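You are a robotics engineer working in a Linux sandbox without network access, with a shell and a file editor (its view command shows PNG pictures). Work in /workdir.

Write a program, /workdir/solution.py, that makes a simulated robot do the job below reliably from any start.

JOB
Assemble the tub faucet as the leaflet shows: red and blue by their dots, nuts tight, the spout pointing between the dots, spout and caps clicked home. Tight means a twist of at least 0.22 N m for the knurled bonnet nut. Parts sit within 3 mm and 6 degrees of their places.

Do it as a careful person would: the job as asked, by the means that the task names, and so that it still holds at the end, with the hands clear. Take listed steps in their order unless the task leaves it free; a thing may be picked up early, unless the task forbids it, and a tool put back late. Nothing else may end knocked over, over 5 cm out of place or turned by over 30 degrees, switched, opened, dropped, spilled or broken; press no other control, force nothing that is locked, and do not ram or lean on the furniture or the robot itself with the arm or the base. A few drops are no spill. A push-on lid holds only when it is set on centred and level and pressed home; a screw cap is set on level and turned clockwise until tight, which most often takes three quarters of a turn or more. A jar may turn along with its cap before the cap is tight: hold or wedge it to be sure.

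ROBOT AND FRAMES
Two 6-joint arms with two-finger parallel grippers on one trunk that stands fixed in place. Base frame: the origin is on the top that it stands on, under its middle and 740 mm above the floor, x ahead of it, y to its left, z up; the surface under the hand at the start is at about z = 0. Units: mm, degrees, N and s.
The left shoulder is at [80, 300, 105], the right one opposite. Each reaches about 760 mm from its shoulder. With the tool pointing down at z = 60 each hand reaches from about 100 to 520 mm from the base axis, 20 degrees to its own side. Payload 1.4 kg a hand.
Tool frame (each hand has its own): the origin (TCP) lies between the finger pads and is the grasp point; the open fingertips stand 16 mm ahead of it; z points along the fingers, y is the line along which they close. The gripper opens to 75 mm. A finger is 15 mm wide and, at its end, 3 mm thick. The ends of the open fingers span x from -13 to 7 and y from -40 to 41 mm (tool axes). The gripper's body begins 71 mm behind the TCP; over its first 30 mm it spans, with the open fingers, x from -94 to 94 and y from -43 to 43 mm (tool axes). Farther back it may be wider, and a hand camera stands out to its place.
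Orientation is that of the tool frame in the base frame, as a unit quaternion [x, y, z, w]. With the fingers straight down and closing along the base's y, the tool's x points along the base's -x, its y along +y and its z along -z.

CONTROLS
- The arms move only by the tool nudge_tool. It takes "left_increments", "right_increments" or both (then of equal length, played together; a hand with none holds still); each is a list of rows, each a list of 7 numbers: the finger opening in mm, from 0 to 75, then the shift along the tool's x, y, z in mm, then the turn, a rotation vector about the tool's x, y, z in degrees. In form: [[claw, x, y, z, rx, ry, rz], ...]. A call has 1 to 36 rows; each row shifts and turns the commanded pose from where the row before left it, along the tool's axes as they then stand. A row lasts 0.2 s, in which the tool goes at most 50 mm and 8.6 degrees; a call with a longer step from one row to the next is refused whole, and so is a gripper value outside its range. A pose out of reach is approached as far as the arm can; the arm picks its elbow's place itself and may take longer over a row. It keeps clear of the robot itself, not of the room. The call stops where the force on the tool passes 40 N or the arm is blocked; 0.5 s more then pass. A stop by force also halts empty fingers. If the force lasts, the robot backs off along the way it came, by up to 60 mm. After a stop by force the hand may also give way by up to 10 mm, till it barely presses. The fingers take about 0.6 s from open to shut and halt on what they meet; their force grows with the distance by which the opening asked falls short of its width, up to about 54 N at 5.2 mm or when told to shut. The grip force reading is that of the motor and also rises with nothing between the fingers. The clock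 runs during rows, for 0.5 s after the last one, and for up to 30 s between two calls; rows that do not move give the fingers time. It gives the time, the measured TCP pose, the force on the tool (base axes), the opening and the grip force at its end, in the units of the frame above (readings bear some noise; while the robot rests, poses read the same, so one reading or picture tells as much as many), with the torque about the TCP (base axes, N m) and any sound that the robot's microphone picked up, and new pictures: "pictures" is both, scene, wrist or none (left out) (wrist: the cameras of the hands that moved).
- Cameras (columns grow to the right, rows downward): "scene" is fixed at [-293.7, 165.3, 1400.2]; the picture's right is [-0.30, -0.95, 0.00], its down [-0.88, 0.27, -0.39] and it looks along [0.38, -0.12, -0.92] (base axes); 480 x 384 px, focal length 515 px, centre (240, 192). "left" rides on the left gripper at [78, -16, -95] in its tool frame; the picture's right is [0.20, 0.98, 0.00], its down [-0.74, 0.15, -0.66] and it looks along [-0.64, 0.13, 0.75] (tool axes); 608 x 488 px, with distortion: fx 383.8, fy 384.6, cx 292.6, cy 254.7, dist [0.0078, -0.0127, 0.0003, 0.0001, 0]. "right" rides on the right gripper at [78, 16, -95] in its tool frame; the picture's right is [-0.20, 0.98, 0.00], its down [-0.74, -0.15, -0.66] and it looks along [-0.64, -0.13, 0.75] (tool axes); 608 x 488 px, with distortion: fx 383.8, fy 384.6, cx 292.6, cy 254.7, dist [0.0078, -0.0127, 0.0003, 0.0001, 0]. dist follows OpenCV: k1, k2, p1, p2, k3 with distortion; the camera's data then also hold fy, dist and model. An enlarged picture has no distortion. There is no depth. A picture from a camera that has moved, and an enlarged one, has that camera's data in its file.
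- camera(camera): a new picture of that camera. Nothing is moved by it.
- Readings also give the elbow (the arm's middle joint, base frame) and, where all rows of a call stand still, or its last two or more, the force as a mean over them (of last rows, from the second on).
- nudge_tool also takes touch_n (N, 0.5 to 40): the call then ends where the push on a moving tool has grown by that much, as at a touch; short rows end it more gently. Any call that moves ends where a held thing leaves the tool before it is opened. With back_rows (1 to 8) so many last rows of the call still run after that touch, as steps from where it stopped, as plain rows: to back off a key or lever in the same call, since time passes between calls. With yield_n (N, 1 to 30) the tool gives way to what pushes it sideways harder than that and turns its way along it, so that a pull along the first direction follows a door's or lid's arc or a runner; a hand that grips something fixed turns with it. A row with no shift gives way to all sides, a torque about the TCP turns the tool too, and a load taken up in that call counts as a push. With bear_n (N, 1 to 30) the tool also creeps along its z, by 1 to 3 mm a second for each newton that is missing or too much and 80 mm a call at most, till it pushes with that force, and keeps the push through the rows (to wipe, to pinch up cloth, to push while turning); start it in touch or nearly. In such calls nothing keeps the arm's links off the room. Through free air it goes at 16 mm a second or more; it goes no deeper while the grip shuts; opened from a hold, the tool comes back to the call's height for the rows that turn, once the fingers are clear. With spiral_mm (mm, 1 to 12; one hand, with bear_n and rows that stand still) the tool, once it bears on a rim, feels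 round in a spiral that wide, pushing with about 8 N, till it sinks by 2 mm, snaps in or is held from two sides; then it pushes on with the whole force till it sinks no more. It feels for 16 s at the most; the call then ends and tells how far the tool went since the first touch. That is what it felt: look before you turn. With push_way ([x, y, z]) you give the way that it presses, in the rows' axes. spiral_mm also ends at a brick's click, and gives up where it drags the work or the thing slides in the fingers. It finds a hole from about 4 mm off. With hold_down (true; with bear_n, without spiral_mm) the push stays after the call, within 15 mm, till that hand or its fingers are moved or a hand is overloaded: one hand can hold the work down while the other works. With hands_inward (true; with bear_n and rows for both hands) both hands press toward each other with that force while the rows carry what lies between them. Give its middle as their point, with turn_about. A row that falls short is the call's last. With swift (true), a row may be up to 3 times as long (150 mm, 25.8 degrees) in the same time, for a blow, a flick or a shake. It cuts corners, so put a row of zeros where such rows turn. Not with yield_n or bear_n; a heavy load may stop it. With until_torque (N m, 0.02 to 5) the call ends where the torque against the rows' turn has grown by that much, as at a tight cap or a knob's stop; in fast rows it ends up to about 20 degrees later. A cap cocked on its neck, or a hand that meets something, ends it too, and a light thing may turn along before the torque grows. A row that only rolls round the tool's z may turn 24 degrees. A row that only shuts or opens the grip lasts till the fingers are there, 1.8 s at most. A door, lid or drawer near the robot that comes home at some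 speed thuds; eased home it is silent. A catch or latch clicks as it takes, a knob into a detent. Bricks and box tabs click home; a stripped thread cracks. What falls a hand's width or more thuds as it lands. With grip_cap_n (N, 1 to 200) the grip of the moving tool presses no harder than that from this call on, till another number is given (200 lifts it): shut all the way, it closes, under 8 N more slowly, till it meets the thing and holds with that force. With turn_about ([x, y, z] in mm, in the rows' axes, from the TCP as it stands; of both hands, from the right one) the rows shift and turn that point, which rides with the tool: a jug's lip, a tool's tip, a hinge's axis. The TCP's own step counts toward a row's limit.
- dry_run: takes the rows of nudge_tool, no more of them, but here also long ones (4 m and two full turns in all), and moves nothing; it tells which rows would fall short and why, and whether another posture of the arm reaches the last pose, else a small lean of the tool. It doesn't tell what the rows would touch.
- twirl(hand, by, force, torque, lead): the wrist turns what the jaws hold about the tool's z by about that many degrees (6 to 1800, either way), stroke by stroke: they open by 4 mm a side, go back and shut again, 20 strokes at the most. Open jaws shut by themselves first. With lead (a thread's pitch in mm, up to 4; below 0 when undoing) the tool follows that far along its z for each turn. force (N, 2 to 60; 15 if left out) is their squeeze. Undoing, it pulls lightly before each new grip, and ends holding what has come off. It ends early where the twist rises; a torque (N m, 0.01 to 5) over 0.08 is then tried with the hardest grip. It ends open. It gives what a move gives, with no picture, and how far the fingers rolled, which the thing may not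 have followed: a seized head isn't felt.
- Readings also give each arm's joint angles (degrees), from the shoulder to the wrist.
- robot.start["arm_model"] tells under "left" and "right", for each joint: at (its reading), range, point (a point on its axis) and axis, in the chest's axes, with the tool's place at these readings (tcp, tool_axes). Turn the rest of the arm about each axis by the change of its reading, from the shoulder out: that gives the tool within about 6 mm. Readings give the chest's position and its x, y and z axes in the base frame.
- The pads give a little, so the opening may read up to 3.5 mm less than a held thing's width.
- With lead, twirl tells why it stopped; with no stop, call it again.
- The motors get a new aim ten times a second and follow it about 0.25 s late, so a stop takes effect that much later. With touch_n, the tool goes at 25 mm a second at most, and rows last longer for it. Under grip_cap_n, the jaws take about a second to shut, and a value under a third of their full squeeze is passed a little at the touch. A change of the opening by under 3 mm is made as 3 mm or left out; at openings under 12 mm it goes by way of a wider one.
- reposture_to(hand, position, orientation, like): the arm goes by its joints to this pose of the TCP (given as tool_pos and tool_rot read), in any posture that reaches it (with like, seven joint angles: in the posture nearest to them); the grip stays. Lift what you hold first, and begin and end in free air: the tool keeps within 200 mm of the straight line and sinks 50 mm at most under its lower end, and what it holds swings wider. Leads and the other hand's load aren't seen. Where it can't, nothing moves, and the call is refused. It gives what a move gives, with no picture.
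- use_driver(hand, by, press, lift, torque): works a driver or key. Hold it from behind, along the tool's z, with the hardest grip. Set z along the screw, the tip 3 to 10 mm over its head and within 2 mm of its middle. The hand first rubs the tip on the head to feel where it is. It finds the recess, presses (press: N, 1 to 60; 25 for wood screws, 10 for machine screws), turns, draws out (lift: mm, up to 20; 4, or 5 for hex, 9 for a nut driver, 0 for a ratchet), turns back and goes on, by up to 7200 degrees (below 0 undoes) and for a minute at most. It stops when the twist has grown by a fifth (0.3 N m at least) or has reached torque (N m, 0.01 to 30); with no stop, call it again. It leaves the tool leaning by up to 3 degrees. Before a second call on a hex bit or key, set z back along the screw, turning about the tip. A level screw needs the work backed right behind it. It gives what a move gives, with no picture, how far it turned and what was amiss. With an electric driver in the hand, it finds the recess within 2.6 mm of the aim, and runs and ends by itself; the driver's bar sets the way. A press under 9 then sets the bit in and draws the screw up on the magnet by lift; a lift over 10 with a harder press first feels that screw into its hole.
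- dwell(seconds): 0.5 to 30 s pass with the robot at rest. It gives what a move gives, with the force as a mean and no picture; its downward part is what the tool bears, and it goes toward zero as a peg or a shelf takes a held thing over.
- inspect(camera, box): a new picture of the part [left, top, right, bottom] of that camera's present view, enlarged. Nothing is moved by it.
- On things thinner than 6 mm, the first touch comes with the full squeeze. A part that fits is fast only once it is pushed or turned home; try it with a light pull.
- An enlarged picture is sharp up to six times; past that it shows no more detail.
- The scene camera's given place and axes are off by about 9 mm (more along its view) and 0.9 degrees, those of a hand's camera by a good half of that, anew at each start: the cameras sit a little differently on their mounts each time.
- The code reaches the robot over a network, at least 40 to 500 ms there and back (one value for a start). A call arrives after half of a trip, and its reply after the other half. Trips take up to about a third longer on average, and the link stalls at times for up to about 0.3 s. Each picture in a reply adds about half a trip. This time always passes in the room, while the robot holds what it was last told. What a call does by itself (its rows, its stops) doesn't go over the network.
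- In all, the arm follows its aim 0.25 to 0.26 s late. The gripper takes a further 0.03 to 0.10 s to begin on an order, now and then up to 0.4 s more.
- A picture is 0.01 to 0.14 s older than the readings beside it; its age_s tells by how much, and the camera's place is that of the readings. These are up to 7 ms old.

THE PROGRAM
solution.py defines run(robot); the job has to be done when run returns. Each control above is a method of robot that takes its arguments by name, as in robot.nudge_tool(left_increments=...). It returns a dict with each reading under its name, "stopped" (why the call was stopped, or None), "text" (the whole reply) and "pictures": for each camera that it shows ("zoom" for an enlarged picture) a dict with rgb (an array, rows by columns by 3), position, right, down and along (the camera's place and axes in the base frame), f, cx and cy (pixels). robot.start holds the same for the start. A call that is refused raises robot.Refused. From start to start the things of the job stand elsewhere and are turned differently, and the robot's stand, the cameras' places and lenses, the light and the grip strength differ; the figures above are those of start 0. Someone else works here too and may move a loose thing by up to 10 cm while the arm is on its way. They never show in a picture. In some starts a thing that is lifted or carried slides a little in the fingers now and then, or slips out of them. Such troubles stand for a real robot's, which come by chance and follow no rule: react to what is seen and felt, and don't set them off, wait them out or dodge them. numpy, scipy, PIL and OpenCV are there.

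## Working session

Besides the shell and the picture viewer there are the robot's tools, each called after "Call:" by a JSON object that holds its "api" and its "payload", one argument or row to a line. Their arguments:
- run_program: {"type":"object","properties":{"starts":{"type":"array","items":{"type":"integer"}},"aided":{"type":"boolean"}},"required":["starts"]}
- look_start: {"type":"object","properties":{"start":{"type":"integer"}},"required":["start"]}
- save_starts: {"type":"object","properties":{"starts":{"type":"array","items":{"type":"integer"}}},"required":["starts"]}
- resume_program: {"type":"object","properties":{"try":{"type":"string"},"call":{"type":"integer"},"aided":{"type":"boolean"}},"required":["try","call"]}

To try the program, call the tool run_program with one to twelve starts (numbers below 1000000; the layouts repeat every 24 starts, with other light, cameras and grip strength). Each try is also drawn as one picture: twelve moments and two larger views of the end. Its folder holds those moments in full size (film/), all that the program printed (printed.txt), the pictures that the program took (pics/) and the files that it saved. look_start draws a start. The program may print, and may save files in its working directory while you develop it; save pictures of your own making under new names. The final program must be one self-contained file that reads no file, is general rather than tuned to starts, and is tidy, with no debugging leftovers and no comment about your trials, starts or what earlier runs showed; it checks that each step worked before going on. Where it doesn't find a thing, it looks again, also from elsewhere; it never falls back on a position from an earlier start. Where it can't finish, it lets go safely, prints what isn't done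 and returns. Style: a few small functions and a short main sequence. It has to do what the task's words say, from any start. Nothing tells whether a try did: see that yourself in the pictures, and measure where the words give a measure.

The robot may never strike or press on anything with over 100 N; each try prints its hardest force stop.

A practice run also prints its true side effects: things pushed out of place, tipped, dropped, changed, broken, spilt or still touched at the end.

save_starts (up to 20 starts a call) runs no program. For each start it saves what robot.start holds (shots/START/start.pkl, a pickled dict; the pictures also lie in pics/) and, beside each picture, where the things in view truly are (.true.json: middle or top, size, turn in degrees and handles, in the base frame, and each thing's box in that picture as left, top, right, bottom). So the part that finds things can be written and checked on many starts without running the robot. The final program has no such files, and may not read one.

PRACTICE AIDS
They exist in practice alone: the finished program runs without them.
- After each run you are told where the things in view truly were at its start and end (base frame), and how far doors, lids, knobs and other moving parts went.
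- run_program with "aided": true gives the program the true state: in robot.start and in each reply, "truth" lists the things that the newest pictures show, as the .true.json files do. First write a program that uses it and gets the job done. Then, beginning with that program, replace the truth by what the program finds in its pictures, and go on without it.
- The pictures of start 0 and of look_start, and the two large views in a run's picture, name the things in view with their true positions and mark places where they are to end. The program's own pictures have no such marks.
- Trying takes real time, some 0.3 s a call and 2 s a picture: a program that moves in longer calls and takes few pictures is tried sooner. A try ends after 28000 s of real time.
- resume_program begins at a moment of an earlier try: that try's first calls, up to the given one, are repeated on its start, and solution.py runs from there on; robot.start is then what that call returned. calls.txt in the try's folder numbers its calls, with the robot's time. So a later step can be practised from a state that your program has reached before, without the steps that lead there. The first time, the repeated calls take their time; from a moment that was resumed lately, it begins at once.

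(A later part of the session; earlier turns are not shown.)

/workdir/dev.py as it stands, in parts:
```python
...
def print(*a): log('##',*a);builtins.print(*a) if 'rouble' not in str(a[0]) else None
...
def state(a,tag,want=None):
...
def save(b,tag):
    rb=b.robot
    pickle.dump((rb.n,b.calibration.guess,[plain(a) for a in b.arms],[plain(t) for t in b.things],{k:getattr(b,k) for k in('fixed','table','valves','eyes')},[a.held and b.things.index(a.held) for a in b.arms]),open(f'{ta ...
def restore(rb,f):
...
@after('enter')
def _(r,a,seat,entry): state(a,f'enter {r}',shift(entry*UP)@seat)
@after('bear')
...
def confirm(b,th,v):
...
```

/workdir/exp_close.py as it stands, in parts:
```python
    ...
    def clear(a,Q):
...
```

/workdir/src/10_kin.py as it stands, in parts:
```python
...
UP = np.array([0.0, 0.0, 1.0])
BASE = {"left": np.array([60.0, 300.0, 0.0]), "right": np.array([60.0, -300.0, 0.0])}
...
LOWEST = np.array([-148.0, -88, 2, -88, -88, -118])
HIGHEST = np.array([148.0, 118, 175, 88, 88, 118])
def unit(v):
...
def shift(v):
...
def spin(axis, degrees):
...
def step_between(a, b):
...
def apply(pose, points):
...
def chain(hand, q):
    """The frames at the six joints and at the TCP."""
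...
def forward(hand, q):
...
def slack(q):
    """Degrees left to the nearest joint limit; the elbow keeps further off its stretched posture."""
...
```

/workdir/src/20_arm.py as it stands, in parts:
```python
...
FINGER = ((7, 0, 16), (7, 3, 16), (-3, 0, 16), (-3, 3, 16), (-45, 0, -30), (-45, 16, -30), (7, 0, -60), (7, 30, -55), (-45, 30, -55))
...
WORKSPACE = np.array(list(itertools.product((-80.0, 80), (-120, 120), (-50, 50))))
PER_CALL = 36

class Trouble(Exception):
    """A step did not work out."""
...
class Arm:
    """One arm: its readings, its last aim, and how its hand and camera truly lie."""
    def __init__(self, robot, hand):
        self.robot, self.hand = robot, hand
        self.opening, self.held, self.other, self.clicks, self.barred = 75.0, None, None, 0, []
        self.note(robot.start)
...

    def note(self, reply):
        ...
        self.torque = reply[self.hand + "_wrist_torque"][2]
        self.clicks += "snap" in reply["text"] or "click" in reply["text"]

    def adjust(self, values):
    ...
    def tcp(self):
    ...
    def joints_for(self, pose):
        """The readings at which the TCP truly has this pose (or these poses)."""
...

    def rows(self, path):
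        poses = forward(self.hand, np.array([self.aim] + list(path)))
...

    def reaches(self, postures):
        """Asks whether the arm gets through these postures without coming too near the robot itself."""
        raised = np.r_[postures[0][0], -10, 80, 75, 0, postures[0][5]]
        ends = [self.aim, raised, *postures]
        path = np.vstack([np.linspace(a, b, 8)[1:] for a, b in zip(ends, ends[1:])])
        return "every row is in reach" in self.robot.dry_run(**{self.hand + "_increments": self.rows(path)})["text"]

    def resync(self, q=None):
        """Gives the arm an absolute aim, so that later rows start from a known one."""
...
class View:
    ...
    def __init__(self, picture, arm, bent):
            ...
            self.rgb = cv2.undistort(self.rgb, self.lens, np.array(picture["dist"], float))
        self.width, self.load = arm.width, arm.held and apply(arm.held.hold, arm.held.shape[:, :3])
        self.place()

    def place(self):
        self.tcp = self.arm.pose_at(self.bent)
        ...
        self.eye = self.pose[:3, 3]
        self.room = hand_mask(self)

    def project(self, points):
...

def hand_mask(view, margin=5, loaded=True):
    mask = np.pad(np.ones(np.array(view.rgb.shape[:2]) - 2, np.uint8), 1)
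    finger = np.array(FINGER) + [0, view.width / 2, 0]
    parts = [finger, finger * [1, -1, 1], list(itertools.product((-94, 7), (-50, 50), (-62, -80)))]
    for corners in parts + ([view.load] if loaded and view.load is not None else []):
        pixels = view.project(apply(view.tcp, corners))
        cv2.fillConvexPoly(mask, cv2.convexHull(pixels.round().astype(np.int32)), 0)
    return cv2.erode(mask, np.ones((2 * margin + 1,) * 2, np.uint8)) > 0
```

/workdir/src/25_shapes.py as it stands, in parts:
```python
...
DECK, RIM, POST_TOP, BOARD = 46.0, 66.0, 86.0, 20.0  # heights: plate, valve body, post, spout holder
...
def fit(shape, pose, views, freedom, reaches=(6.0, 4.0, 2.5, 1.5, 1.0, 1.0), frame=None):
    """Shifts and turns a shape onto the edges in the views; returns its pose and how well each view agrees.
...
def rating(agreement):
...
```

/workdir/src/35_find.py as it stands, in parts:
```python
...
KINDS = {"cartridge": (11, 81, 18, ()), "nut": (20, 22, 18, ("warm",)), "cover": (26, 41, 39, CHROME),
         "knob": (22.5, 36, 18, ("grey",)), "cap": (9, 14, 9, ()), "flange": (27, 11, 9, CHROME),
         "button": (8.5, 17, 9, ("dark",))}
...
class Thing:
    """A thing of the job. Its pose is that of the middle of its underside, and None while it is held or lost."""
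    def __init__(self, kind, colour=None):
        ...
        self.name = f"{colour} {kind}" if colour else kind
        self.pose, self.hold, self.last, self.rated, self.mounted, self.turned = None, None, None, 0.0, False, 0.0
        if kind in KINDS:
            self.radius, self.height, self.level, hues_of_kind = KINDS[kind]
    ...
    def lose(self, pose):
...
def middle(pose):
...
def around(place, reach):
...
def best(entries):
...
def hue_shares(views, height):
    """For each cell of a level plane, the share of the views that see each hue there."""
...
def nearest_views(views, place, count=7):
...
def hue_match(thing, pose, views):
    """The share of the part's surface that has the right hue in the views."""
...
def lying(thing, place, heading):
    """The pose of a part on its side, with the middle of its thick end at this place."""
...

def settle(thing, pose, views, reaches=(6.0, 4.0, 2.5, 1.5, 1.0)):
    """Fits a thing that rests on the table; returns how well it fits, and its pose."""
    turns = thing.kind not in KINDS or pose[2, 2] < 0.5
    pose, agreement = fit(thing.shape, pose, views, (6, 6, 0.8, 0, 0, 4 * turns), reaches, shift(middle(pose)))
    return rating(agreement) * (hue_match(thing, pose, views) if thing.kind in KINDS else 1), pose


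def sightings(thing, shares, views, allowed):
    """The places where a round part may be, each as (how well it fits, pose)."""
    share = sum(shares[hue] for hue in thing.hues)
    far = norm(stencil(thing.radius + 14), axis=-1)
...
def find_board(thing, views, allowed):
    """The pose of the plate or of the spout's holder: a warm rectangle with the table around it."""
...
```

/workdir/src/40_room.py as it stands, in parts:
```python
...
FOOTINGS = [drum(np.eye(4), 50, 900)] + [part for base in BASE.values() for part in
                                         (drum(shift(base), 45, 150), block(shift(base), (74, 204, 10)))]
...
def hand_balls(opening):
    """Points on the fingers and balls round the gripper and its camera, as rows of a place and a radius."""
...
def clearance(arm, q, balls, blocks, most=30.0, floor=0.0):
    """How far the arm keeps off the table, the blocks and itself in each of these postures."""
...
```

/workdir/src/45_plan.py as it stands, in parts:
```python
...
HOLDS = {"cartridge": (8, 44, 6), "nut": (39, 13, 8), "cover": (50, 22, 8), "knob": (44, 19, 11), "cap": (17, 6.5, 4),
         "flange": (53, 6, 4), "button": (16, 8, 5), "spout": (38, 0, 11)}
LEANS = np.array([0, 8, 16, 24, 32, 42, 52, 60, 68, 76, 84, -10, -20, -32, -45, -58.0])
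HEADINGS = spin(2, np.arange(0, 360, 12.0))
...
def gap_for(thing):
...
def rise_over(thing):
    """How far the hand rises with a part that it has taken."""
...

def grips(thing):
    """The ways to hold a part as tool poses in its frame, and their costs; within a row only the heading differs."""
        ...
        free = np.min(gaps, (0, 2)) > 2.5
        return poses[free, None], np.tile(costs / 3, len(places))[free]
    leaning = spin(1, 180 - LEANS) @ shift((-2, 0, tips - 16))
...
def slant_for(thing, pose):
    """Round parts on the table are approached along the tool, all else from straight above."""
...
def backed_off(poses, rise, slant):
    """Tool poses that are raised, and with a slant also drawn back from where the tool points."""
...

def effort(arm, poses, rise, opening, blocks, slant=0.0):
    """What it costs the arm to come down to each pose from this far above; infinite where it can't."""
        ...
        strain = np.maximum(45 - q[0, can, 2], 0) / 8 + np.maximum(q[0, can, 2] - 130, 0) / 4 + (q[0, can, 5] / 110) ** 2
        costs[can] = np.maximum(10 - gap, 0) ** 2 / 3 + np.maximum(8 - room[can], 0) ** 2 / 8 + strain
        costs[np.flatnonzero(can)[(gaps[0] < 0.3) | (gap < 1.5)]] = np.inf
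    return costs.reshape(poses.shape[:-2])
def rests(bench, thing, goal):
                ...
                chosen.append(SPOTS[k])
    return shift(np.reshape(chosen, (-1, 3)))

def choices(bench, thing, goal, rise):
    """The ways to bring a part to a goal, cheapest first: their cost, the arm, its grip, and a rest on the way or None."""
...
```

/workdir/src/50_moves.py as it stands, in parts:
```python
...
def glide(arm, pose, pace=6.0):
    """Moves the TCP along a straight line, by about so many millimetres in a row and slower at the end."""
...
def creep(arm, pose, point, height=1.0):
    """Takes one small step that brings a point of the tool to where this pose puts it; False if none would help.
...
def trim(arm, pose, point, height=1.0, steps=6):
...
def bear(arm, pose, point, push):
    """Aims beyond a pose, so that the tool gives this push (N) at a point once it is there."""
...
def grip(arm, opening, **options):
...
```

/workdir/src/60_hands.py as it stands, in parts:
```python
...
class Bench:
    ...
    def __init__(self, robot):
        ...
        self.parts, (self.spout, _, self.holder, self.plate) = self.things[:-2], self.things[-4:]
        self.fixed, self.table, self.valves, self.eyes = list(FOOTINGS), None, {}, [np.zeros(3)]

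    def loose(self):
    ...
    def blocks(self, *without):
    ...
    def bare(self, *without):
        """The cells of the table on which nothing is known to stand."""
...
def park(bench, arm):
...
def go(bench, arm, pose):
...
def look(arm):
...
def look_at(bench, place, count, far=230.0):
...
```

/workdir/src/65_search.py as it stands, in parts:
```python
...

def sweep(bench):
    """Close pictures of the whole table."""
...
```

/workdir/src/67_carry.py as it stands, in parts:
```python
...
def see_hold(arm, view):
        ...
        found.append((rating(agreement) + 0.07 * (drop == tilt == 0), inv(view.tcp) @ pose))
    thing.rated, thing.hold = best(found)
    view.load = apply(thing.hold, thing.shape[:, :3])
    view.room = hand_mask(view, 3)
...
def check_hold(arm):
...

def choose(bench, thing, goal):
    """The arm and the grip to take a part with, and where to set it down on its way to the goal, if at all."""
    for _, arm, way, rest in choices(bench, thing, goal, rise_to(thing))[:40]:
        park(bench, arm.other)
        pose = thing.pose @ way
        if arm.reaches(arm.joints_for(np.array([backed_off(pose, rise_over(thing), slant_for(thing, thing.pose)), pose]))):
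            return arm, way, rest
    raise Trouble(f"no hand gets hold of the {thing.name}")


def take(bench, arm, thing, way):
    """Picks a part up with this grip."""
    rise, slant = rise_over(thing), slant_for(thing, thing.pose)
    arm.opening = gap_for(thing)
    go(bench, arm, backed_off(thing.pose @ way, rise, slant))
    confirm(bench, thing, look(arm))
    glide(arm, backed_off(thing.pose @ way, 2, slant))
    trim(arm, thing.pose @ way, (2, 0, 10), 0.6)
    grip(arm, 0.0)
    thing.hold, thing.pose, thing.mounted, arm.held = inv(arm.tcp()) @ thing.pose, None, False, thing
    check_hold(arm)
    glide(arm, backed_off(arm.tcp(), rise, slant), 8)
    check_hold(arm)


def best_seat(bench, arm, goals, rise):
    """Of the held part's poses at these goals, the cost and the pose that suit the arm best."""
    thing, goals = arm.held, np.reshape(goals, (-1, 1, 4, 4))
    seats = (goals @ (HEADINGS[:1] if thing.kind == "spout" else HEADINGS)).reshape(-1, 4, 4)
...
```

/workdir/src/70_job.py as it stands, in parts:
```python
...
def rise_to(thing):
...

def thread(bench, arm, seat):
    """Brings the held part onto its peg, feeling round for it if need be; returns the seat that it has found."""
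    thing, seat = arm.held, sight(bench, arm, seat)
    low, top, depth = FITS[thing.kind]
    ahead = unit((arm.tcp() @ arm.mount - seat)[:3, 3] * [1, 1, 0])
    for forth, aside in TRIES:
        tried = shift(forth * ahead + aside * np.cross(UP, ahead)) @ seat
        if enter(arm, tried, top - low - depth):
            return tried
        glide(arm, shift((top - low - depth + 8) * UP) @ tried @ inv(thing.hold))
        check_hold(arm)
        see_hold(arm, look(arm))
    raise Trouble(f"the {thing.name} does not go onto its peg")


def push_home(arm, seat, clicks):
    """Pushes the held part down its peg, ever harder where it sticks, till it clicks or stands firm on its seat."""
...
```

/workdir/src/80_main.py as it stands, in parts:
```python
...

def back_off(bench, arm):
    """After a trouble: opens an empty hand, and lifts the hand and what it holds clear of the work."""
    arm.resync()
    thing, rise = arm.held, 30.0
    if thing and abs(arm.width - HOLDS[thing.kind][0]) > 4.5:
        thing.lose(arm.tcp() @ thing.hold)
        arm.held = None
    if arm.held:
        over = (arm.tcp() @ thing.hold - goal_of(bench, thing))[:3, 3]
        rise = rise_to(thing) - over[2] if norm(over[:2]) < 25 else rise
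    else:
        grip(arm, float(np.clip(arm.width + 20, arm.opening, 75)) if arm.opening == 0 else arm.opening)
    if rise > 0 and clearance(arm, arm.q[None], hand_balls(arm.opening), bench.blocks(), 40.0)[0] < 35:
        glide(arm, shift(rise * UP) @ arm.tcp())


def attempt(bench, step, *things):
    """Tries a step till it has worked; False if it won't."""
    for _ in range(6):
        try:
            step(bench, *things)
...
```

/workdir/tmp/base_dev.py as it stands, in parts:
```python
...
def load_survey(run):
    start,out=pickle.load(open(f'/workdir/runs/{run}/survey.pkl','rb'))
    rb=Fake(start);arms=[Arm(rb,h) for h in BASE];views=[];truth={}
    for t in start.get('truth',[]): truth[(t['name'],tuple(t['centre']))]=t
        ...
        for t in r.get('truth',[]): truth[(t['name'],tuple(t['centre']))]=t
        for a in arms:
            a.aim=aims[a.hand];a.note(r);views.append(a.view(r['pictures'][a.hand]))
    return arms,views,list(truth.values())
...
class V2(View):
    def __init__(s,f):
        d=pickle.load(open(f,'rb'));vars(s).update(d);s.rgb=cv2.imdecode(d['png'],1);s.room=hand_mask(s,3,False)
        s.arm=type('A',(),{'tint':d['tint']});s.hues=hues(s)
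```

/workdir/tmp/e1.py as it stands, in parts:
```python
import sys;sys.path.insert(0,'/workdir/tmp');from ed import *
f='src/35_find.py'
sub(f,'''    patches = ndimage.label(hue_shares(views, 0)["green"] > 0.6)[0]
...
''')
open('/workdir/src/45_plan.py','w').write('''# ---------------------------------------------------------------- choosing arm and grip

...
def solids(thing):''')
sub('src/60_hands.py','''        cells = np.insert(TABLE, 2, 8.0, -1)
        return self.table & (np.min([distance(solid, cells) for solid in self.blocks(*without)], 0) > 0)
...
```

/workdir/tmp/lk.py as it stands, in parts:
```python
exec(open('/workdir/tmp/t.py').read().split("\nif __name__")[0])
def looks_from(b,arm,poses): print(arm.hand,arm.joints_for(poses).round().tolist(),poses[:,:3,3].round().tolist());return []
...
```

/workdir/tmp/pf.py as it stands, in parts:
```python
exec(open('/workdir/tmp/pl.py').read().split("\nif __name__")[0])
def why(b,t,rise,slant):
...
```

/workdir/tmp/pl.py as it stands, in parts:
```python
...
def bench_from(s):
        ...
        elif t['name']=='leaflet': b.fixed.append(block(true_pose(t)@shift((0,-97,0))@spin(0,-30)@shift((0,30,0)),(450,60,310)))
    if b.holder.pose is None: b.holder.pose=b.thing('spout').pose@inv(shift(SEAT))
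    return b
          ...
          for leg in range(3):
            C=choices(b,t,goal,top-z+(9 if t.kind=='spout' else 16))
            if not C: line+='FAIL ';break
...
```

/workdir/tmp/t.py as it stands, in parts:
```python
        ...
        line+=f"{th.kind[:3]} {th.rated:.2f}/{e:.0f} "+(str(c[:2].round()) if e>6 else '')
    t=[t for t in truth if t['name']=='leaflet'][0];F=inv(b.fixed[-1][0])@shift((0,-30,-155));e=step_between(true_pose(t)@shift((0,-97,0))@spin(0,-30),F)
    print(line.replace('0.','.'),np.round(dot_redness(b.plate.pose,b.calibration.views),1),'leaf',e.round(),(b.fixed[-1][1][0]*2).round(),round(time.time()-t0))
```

View /workdir/tmp/a.png

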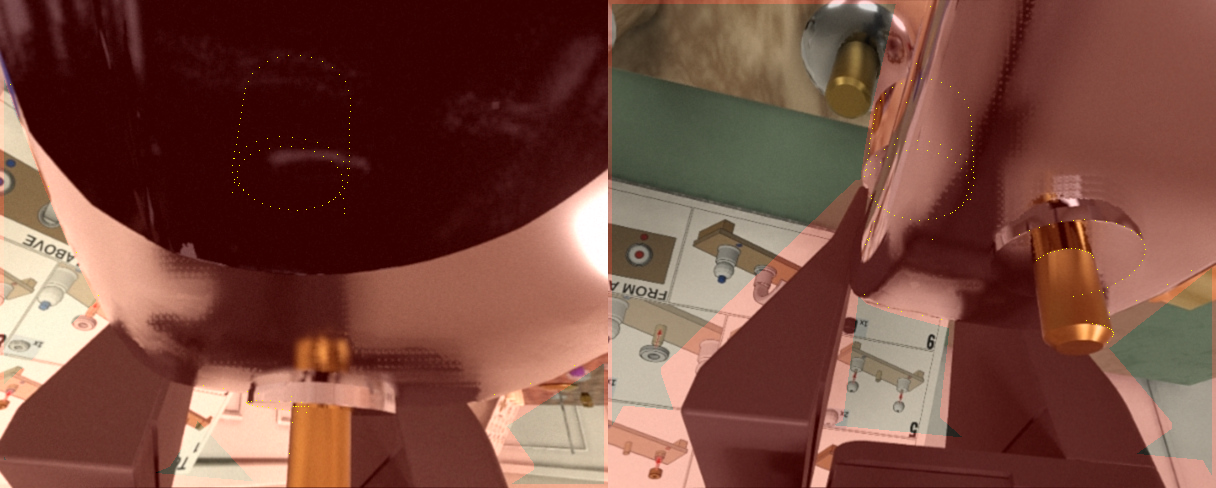

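```bash
cd /workdir && cat > tmp/lv.py <<'E'
exec(open('/workdir/tmp/base_dev.py').read())
V=[V2(f) for f in sorted(glob.glob('/workdir/runs/022_start2/views/*look*.pkl'))];rows=[]
for kind,p in(('cartridge',(89,419)),('cover',(40,-101)),('knob',(288,-311))):
    th=Thing(kind,'red');P=shift((*p,0));near=nearest_views(V,middle(P),7);r,P=settle(th,P,near)
    print(kind,round(r,2),[(round(norm(v.eye-middle(P))),round(rating(fit(th.shape,P,[v],(.1,.1,.1,0,0,0),(1,))[1]),2),round(hue_match(th,P,[v]),2)) for v in near])
    rows.append(np.hstack([crop(v,apply(P,(0,0,25)),55,2,th.shape,P) for v in near]+[np.zeros((220,220,3),np.uint8)]*(7-len(near))))
cv2.imwrite('/workdir/tmp/a.png',np.vstack(rows))
E
python3 tmp/lv.py | sed 's/np.float64//g'
```

```text
cartridge 0.07 [(261, (0.27), (0.78)), (276, (0.21), (0.77)), (283, (0.19), (0.35)), (358, (0.01), (0.0)), (369, (0.08), (0.32)), (388, (0.24), (0.42)), (431, (0.22), (0.68))]
cover 0.15 [(260, (0.14), (0.73)), (263, (0.09), (0.57)), (302, (0.17), (0.82)), (305, (0.22), (0.88)), (311, (0.1), (0.57)), (331, (0.38), (0.78)), (544, (0.02), (0.67))]
knob 0.23 [(234, (0.25), (0.95)), (258, (0.2), (0.91)), (273, (0.09), (0.91)), (283, (0.32), (0.94)), (291, (0.23), (0.89)), (293, (0.22), (0.92)), (296, (0.18), (0.92))]Traceback (most recent call last):
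  File "/workdir/tmp/lv.py", line 7, in <module>
    cv2.imwrite('/workdir/tmp/a.png',np.vstack(rows))
                                     ~~~~~~~~~^^^^^^
    return _nx.concatenate(arrs, 0, dtype=dtype, casting=casting)
           ~~~~~~~~~~~~~~~^^^^^^^^^^^^^^^^^^^^^^^^^^^^^^^^^^^^^^^
ValueError: all the input array dimensions except for the concatenation axis must match exactly, but along dimension 1, the array at index 0 has size 1540 and the array at index 1 has size 1320
```

View /workdir/tmp/a.png

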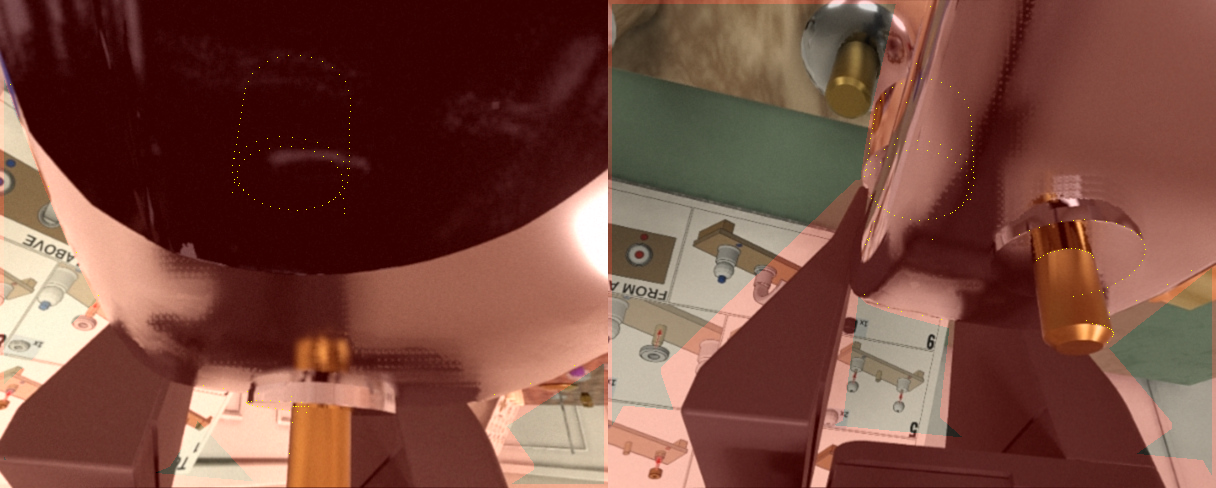

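```bash
cd /workdir && sed -i 's/np.hstack(\[crop(v,apply(P,(0,0,25)),55,2,th.shape,P) for v in near\]/np.hstack([crop(v,middle(P),50,2,th.shape,P) for v in near]/; s/(220,220,3)/(200,200,3)/' tmp/lv.py && python3 tmp/lv.py >/dev/null
```

```text
(no output)
```

View /workdir/tmp/a.png

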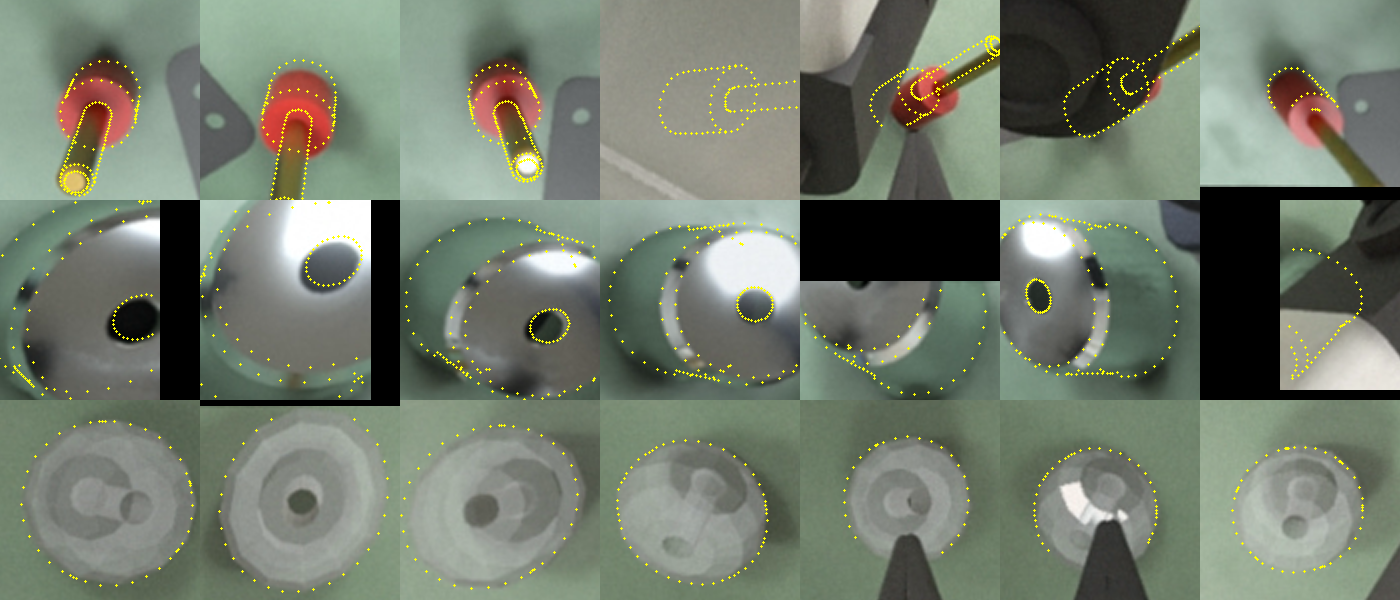

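```bash
cd /workdir && python3 - <<'E'
import sys;sys.path.insert(0,'/workdir/tmp');from ed import *
sub('src/20_arm.py','''        self.width, self.load = arm.width, arm.held and apply(arm.held.hold, arm.held.shape[:, :3])
        self.place()
''','''        self.width, self.load = arm.width, arm.held and apply(arm.held.hold, arm.held.shape[:, :3])
        self.body = np.vstack([(0, 0, 25, 42), arm.body(), arm.other.body(), (*arm.other.tcp()[:3, 3] + 70 * UP, 80)])
        self.place()
''')
sub('src/20_arm.py','''    def rows(self, path):''','''    def body(self):
        """Balls along the arm from its foot to its wrist, as rows of a place and a radius."""
        joints = [frame[:3, 3] for frame in chain(self.hand, self.q)[:5]]
        return np.insert(np.vstack([np.linspace(a, b, 8)[1:] for a, b in zip(joints, joints[1:])]), 3, 36.0, 1)

    def rows(self, path):''')
func('src/20_arm.py','hand_mask','''
def hand_mask(view, margin=5, loaded=True):
    """True for the pixels that are not hidden by the robot, nor by what its hand holds."""
    mask = np.pad(np.ones(np.array(view.rgb.shape[:2]) - 2, np.uint8), 1)
    finger = np.array(FINGER) + [0, view.width / 2, 0]
    parts = [finger, finger * [1, -1, 1], list(itertools.product((-94, 7), (-50, 50), (-62, -80)))]
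    hulls = [apply(view.tcp, corners) for corners in parts + ([view.load] if loaded and view.load is not None else [])]
    hulls += [ball[:3] + ball[3] * SPOKES for ball in view.body if (ball[:3] - view.eye) @ view.pose[:3, 2] > ball[3] + 10]
    for points in hulls:
        cv2.fillConvexPoly(mask, cv2.convexHull(view.project(points).round().astype(np.int32)), 0)
    return cv2.erode(mask, np.ones((2 * margin + 1,) * 2, np.uint8)) > 0
''')
sub('src/20_arm.py','PER_CALL = 36','SPOKES = unit(np.array([way for way in itertools.product((-1.0, 0, 1), repeat=3) if any(way)]))\nPER_CALL = 36')
func('src/35_find.py','settle','''
def settle(thing, pose, views, reaches=(6.0, 4.0, 2.5, 1.5, 1.0)):
    """Fits a thing that rests on the table; returns how well it fits the better half of the views, and its pose."""
    turns, ratings = thing.kind not in KINDS or pose[2, 2] < 0.5, []
    pose, _ = fit(thing.shape, pose, views, (6, 6, 0.8, 0, 0, 4 * turns), reaches, shift(middle(pose)))
    for view in views:
        seen, agreement = fit(thing.shape, pose, [view], (1.5, 1.5, 0, 0, 0, 0), (2.5, 1.5, 1.0), view.pose)
        ratings.append(rating(agreement) * (hue_match(thing, seen, [view]) if thing.kind in KINDS else 1))
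    return np.mean(sorted(ratings + [0.0])[(len(ratings) + 1) // 2:]), pose
''')
sub('tmp/base_dev.py',"arms=[Arm(rb,h) for h in BASE];views=[];truth={}","arms=[Arm(rb,h) for h in BASE];views=[];truth={};arms[0].other,arms[1].other=arms[::-1]")
sub('tmp/base_dev.py',"""        for a in arms:
            a.aim=aims[a.hand];a.note(r);views.append(a.view(r['pictures'][a.hand]))""","""        for a in arms: a.aim=aims[a.hand];a.note(r)
        for a in arms: views.append(a.view(r['pictures'][a.hand]))""")
sub('tmp/base_dev.py',"d=pickle.load(open(f,'rb'));vars(s).update(d);","d=pickle.load(open(f,'rb'));s.body=[];vars(s).update(d);")
sub('tmp/t.py',"""    t=[t for t in truth if t['name']=='leaflet'][0]""","""    fp={}
    for th in b.loose():
        if th.colour=='blue' and th.kind not in('cap','cartridge'): continue
        S=sightings(th,hue_shares(b.calibration.views,th.level),b.calibration.views,b.bare(*b.loose()))
        fp[th.kind]=max([fp.get(th.kind,0)]+[r for r,p in S if min([norm((apply(p,(0,0,th.height/2))-t['centre'])[:2]) for t in truth if KIND.get(t['name'])==th.kind]+[99])>15])
    line+='FP '+' '.join(f'{x:.2f}' for x in fp.values())
    print(line.replace(' 0.',' .'),round(time.time()-t0));continue
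    t=[t for t in truth if t['name']=='leaflet'][0]""")
E
(python3 tmp/t.py 0 1 3 5 6 8 > tmp/o1 &  python3 tmp/t.py 11 13 17 20 22 23 > tmp/o2; wait; cat tmp/o1 tmp/o2) | sed 's/car //g; s/nut //g; s/cov //g; s/kno //g; s/cap //g; s/fla //; s/but //; s/hol //; s/pla //'
```

```text
0: .42/2 .22/2 .55/2 .49/0 .39/1 .22/1 .33/1 .28/1 .50/0 .47/0 .52/1 .18/1 .39/2 .46/0 FP .13 .07 .07 .37 .19 .06 .06 8
1: .42/1 .40/2 .49/1 .51/1 .41/1 .34/1 .34/1 .23/2 .48/1 .48/1 .51/2 .29/1 .43/1 .57/1 FP .11 .08 .08 .20 .21 .07 .05 9
3: .46/1 .46/3 .54/3 .49/2 .38/2 .41/2 .40/2 .29/2 .46/3 .45/2 .52/2 .19/3 .46/0 .60/1 FP .13 .10 .08 .28 .24 .08 .07 7
5: .17/4 .15/25 [510. 701.].47/3 .49/2 .27/4 .31/1 .30/2 .35/5 .40/4 .42/3 .42/3 .29/4 .24/5 .39/3 FP .15 .05 .09 .19 .15 .08 .10 8
6: .41/1 .40/2 .53/1 .48/1 .39/1 .36/1 .30/4 .26/3 .41/1 .42/1 .43/2 .24/1 .39/1 .52/1 FP .12 .11 .15 .22 .23 .07 .02 7
8: .40/2 .35/2 .47/1 .46/2 .33/1 .28/2 .22/2 .29/1 .42/0 .43/1 .47/2 .16/3 .17/22 [630. 466.].44/2 FP .21 .12 .10 .18 .23 .06 .05 8
11: .37/1 .36/1 .52/4 .51/3 .16/4 .31/2 .36/5 .26/1 .53/4 .46/1 .42/3 .17/1 .36/0 .51/2 FP .20 .05 .15 .31 .25 .09 .06 9
13: .46/3 .31/2 .57/1 .55/1 .34/2 .44/0 .35/1 .33/1 .38/1 .47/2 .45/2 .09/7 [343. 501.].42/1 .43/2 FP .06 .09 .08 .19 .18 .10 .04 8
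17: .41/4 .35/2 .51/1 .47/2 .37/1 .41/1 .25/2 .31/2 .50/1 .43/2 .51/1 .19/3 .19/1 .56/1 FP .26 .09 .26 .33 .19 .09 .05 7
20: .46/2 .33/1 .40/2 .53/3 .40/4 .40/4 .29/4 .29/4 .42/3 .43/2 .46/4 .26/4 .40/1 .52/3 FP .14 .07 .15 .26 .21 .13 .05 7
22: .41/2 .22/2 .58/1 .51/1 .38/1 .40/1 .34/1 .32/2 .49/1 .44/0 .49/3 .17/1 .35/2 .52/1 FP .26 .06 .07 .21 .19 .08 .05 7
23: .35/1 .29/0 .40/0 .46/0 .34/1 .33/0 .35/0 .22/0 .41/0 .42/1 .31/1 .13/1 .15/999 [721. 362.].47/1 FP .17 .13 .08 .16 .26 .10 .05 8
```

```bash
cd /workdir && python3 - <<'E'
import sys;sys.path.insert(0,'/workdir/tmp');from ed import *
# crowding
sub('src/45_plan.py','def effort(','''def crowding(arm, q):
    """What it costs to have the gripper near the trunk or an arm's foot, where the robot may refuse to go."""
    housing, palm = np.moveaxis(apply(forward(arm.hand, q), [(-44, 0, -100), (-20, 0, -70)]), 1, 0)
    feet = np.min([norm(housing - base - 40 * UP, axis=1) for base in BASE.values()], 0)
    return (np.maximum(190 - feet, 0) + np.maximum(135 - norm(palm - 60 * UP, axis=1), 0)) / 3


def effort(''')
sub('src/45_plan.py','''** 2 / 8 + strain
''','''** 2 / 8 + strain + crowding(arm, q[0, can])
''')
sub('src/45_plan.py','LEANS = np.array([0, 8, 16, 24, 32, 42, 52, 60, 68, 76, 84, -10, -20, -32, -45, -58.0])','LEANS = np.array([0, 8, 16, 24, 32, 42, 52, 60, 68, 76, 88, -10, -20, -32, -45, -58, -74, -88.0])')
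sub('src/45_plan.py','np.tile(costs / 3, len(places))[free]','np.tile(costs, len(places))[free]')
sub('src/45_plan.py','''    return shift(np.reshape(chosen, (-1, 3)))''','''    on_side = [lying(thing, spot, heading) for spot in chosen[6:] for heading in range(0, 360, 45)] if is_lying(thing) else []
    return np.reshape([shift(spot) for spot in chosen] + on_side, (-1, 4, 4))''')
sub('src/45_plan.py','def grips(','''def is_lying(thing):
    return thing.kind == "cartridge" and thing.pose is not None and thing.pose[2, 2] < 0.5


def grips(''')
sub('src/20_arm.py','''    def reaches(self, postures):
        """Asks whether the arm gets through these postures without coming too near the robot itself."""
        raised = np.r_[postures[0][0], -10, 80, 75, 0, postures[0][5]]
        ends = [self.aim, raised, *postures]
        path = np.vstack([np.linspace(a, b, 8)[1:] for a, b in zip(ends, ends[1:])])
        return "every row is in reach" in self.robot.dry_run(**{self.hand + "_increments": self.rows(path)})["text"]
''','''    def reaches(self, start, pose):
        """Asks whether the arm gets from one pose to another, and a little beyond, without meeting the robot itself."""
        first, last, *beyond = self.joints_for(np.array([start, pose, *shift(np.vstack([np.eye(3), -np.eye(3)]) * 5) @ pose]))
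        ends = [self.aim, np.r_[first[0], -10, 80, 75, 0, first[5]], first, last]
        path = np.vstack([np.linspace(a, b, 8)[1:] for a, b in zip(ends, ends[1:])] + [q for q in beyond if slack(q) > -15])
        rows = self.rows(np.clip(path, LOWEST + 0.1, HIGHEST - 0.1))
        return "every row is in reach" in self.robot.dry_run(**{self.hand + "_increments": rows})["text"]
''')
func('src/67_carry.py','choose','''
def choose(bench, thing, goal):
    """The arm and the grip to take a part with, and where to set it down on its way to the goal, if at all."""
    for _, arm, way, rest in choices(bench, thing, goal, rise_to(thing))[:200]:
        park(bench, arm.other)
        pose = thing.pose @ way
        if arm.reaches(backed_off(pose, rise_over(thing), slant_for(thing, thing.pose)), pose):
            return arm, way, rest
    raise Trouble(f"no hand gets hold of the {thing.name}")
''')
func('src/67_carry.py','take','''
def take(bench, arm, thing, way):
    """Shuts the fingers on a part with this grip."""
    slant = slant_for(thing, thing.pose)
    arm.opening = gap_for(thing)
    go(bench, arm, backed_off(thing.pose @ way, rise_over(thing), slant))
    confirm(bench, thing, look(arm))
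    glide(arm, backed_off(thing.pose @ way, 2, slant))
    trim(arm, thing.pose @ way, (2, 0, 10), 0.6)
    grip(arm, 0.0)
    thing.hold, thing.pose, arm.held = inv(arm.tcp()) @ thing.pose, None, thing
    check_hold(arm)


def lift(arm):
    glide(arm, backed_off(arm.tcp(), rise_over(arm.held), slant_for(arm.held, arm.tcp() @ arm.held.hold)), 8)
    check_hold(arm)
''')
sub('src/67_carry.py','''            take(bench, arm, thing, way)
        see_hold(arm, look(arm))
''','''            take(bench, arm, thing, way)
            lift(arm)
        see_hold(arm, look(arm))
''')
sub('src/67_carry.py','''    thing.rated, thing.hold = best(found)
''','''    thing.rated, hold = best(found)
    thing.hold = hold if thing.rated > (0.45 if thing.kind == "spout" else 0.2) else thing.hold
''')
func('src/70_job.py','enter','''
def depth_in(arm, seat):
    """How far the held part is on its peg; what the hand gives under its push is left out."""
    low, top, hollow = FITS[arm.held.kind]
    return top - low - hollow - height_over(arm, seat) - 0.12 * arm.force


def enter(arm, seat):
    """Tries to bring the held part onto its peg; True if it is well on it."""
    thing, (low, top, hollow) = arm.held, FITS[arm.held.kind]
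    mouth, entry = apply(thing.hold, (0, 0, hollow)), top - low - hollow

    def at(height):
        return shift(height * UP) @ seat @ inv(thing.hold)

    if height_over(arm, seat) > entry + 7:
        glide(arm, at(height_over(arm, seat)))
    glide(arm, at(entry + 5))
    trim(arm, at(entry + 3.5), mouth, 1.5)
    for height in (entry - 1, entry - 6):
        creep(arm, at(height), mouth)
    for force in (7, 12, 17, 22, 27):
        if depth_in(arm, seat) > 3.5 or thing.clicked or (force > 7 and depth_in(arm, seat) < 1):
            break
        bear(arm, at(height_over(arm, seat) - 1.5), mouth, -force * UP)
    return depth_in(arm, seat) > 3.5 or thing.clicked
''')
func('src/70_job.py','thread','''
def thread(bench, arm, seat):
    """Brings the held part onto its peg, feeling round for it if need be; returns the seat that it has found."""
    thing, seat = arm.held, sight(bench, arm, seat)
    ahead = unit((arm.tcp() @ arm.mount - seat)[:3, 3] * [1, 1, 0])
    for forth, aside in TRIES:
        tried = shift(forth * ahead + aside * np.cross(UP, ahead)) @ seat
        if enter(arm, tried):
            return tried
        glide(arm, shift((depth_in(arm, tried) + 9) * UP) @ arm.tcp())
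        check_hold(arm)
        see_hold(arm, look(arm))
    bench.doubt = True
    raise Trouble(f"the {thing.name} does not go onto its peg")
''')
func('src/70_job.py','push_home','''
def push_home(arm, seat):
    """Pushes the held part down its peg, ever harder where it sticks, till it clicks or stands firm on its seat."""
    thing, force, firm = arm.held, 6.0, 0
    mouth, pose = apply(thing.hold, (0, 0, FITS[thing.kind][2])), seat @ inv(thing.hold)
    way = unit(seat[:3, 3] - apply(pose, (2, 0, 6))) if thing.kind == "spout" else -UP
    if thing.kind in SLIDING:
        glide(arm, pose, 4)
    if thing.kind == "spout":
        glide(arm, shift(min(5, height_over(arm, seat)) * UP) @ pose, 4)
        trim(arm, shift(height_over(arm, seat) * UP) @ pose, mouth)
    for _ in range(40):
        before = height_over(arm, seat)
        bear(arm, shift((before - 1.5) * UP) @ pose, mouth, force * way)
        height = height_over(arm, seat)
        firm += height < 2.5 and thing.kind not in CLICKING
        if thing.clicked or firm and (thing.kind in SLIDING or firm > 2 or height < -3):
            return
        stuck = firm or before - height < 1.0
        if norm((apply(arm.tcp(), mouth) - seat[:3, 3])[:2]) > 7 or height < -8 or stuck and (arm.force > 34 or force > 50):
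            break
        force += 4.5 * bool(stuck)
    raise Trouble(f"the {thing.name} does not go home")
''')
func('src/70_job.py','put_on','''
def see_seated(arm, thing, goal):
    """Checks in a picture that a part stands on its seat."""
    view = look(arm)
    fits = [fit(thing.shape, shift(z * UP) @ goal, [view], (0.7, 0.7, 3, 0, 0, 0), (3, 2, 1.5, 1)) for z in (0, 4, 8, 13, 20)]
    rated, pose = best([(rating(agreement), pose) for pose, agreement in fits])
    if rated < 0.12 or pose[2, 3] - goal[2, 3] > 4.5:
        thing.pose = pose
        raise Trouble(f"the {thing.name} is not seen on its seat")


def leave(arm, seat):
    """Lets go of a part that is on its peg."""
    arm.held.mounted = True
    let_go(arm, shift(max(height_over(arm, seat), 0) * (not arm.held.clicked) * UP) @ seat)


def put_on(bench, thing):
    """Puts a part on its peg and pushes it home; one that is on but not home is gripped anew."""
    if bench.doubt:
        find_plate_again(bench)
    goal, again = goal_of(bench, thing), thing.mounted
    if thing.clicked:
        return
    if again:
        arm, way, _ = choose(bench, thing, goal)
        take(bench, arm, thing, way)
        seat = goal
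    else:
        arm, seat = fetch(bench, thing, goal)
        seat = thread(bench, arm, seat)
    if not thing.clicked:
        push_home(arm, seat)
    thing.mounted = True
    let_go(arm, goal)
    if not thing.clicked and not again:
        see_seated(arm, thing, goal)
''')
func('src/70_job.py','leave','')
sub('src/20_arm.py','''        self.clicks += "snap" in reply["text"] or "click" in reply["text"]
''','''        if self.held and self.held.kind in CLICKING and ("snap" in reply["text"] or "click" in reply["text"]):
            self.held.clicked = True
''')
sub('src/20_arm.py','self.opening, self.held, self.other, self.clicks, self.barred = 75.0, None, None, 0, []','self.opening, self.held, self.other, self.barred = 75.0, None, None, []')
sub('src/35_find.py','''        self.pose, self.hold, self.last, self.rated, self.mounted, self.turned = None, None, None, 0.0, False, 0.0
''','''        self.pose, self.hold, self.last, self.rated = None, None, None, 0.0
        self.mounted, self.clicked, self.turned = False, False, 0.0
''')
sub('src/60_hands.py','self.fixed, self.table, self.valves, self.eyes = list(FOOTINGS), None, {}, [np.zeros(3)]','self.fixed, self.table, self.valves, self.eyes, self.doubt = list(FOOTINGS), None, {}, [np.zeros(3)], False')
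sub('src/65_search.py','def sweep(','''def find_plate_again(bench):
    """Looks whether the plate has been moved, with all that is on it."""
    plate, on_it = bench.plate, [thing for thing in bench.parts if thing.mounted and thing.pose is not None]
    views = look_at(bench, apply(plate.pose, (0, 0, DECK)), 3, 370)
    kept = settle(plate, plate.pose, views)
    rated, pose = best([kept, find_board(plate, views, bench.bare(plate, *on_it) & around(middle(plate.pose), 320))])
    pose = pose @ spin(2, 180 * (pose[:3, 0] @ plate.pose[:3, 0] < 0))
    if rated > 0.25 and norm(step_between(plate.pose, pose)) > 3:
        for thing in on_it + [plate]:
            thing.pose = pose @ inv(plate.pose) @ thing.pose
    bench.doubt = False


def sweep(''')
func('src/80_main.py','back_off','''
def back_off(bench, arm):
    """After a trouble: leaves a part that is on its peg there, and lifts the hand and what else it holds clear."""
    arm.resync()
    thing, rise = arm.held, 30.0
    if thing and not thing.clicked and abs(arm.width - HOLDS[thing.kind][0]) > 4.5:
        thing.lose(arm.tcp() @ thing.hold)
        arm.held = None
    if arm.held:
        goal = goal_of(bench, thing)
        over = (arm.tcp() @ thing.hold - goal)[:3, 3]
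        if thing.clicked or thing.kind != "spout" and norm(over[:2]) < 10 and depth_in(arm, goal) > 3.5:
            thing.mounted = True
            return let_go(arm, shift(max(over[2], 0) * (not thing.clicked) * UP) @ goal)
        thing.mounted, rise = False, rise_to(thing) - over[2] if norm(over[:2]) < 25 else rise
    elif arm.opening == 0:
        grip(arm, float(np.clip(arm.width + 20, 40, 75)))
    if rise > 0 and clearance(arm, arm.q[None], hand_balls(arm.opening), bench.blocks(), 40.0)[0] < 35:
        glide(arm, shift(rise * UP) @ arm.tcp())
''')
sub('dev.py',"def _(r,a,seat,entry): state(a,f'enter {r}',shift(entry*UP)@seat)","def _(r,a,seat): state(a,f'enter {r} depth {depth_in(a,seat):.1f}',seat)")
sub('dev.py',"for k in('fixed','table','valves','eyes')","for k in('fixed','table','valves','eyes','doubt')")
sub('tmp/pl.py',"b.thing('spout')","b.spout")
sub('tmp/pl.py',"top-z+(9 if t.kind=='spout' else 16)","rise_to(t)")
E
python3 build.py dev.py; (python3 tmp/pl.py 2 22 9 0 4 6 > tmp/o1 &  python3 tmp/pl.py 5 23 1 21 3 20 > tmp/o2; wait; cat tmp/o1 tmp/o2) | sed 's/ nut [^c]*cov/ cov/; s/kno.*fla/fla/'
```

```text
1813 lines
2: car l-10(2) car l8(0) cov r0(7)>l8(0) cov l-20(2) fla l16(1) spo l8(0)[y-2]  3
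22: car l16(1) car FAIL cov l32(3) cov r-20(3) fla r16(1) spo l8(0)[y-2] but l-20(5)  9
9: car l8(0) cov r32(3) cov l-20(6) fla l0(1) spo l8(0)[y-2] but l16(1)  2
0: car l-10(4) car l-10(4) cov r8(0) cov r-32(4) fla r8(0) spo l8(10)[y-2]>-108>r8(3)[y-2] but l24(3)  4
4: car r24(2) car l8(0) cov r16(1) cov r32(3) fla r8(0) spo l16(12)[y-7]>120>r32(5)[y2] but r42(7)  4
6: car l8(0) car l16(1) cov l24(1) cov l16(1) fla l24(6) spo l8(13)[y-2]>-108>l8(4)[y-0] but l-32(5)  3
5: car l68(15) car l32(3) cov l8(0) cov l16(1) fla l0(0) spo l8(0)[y-2] but l-32(15)  10
23: car l24(1) car l16(1) cov l24(2) cov l24(2) fla l8(0) spo l76(23)[y-118]>-12>l16(1)[y-7] but l16(2)  3
1: car l-20(5) car l0(0) cov r16(1) cov r32(3) fla r8(1) spo l24(10)[y-8]>60>r16(1)[y0] but l24(2)  4
21: car l-10(1) car l0(0) cov r16(1) cov r42(6) fla r16(1) spo l8(10)[y-2]>-108>l8(3)[y-0] but l16(10)  5
3: car l16(1) car l-20(4) cov r32(3) cov r16(1) fla r16(1) spo l16(1)[y-7] but r-32(4)  3
20: car l16(1) car r0(0) cov r16(1) cov r32(3) fla r0(0) spo l52(12)[y-33] but r42(13)  4
```

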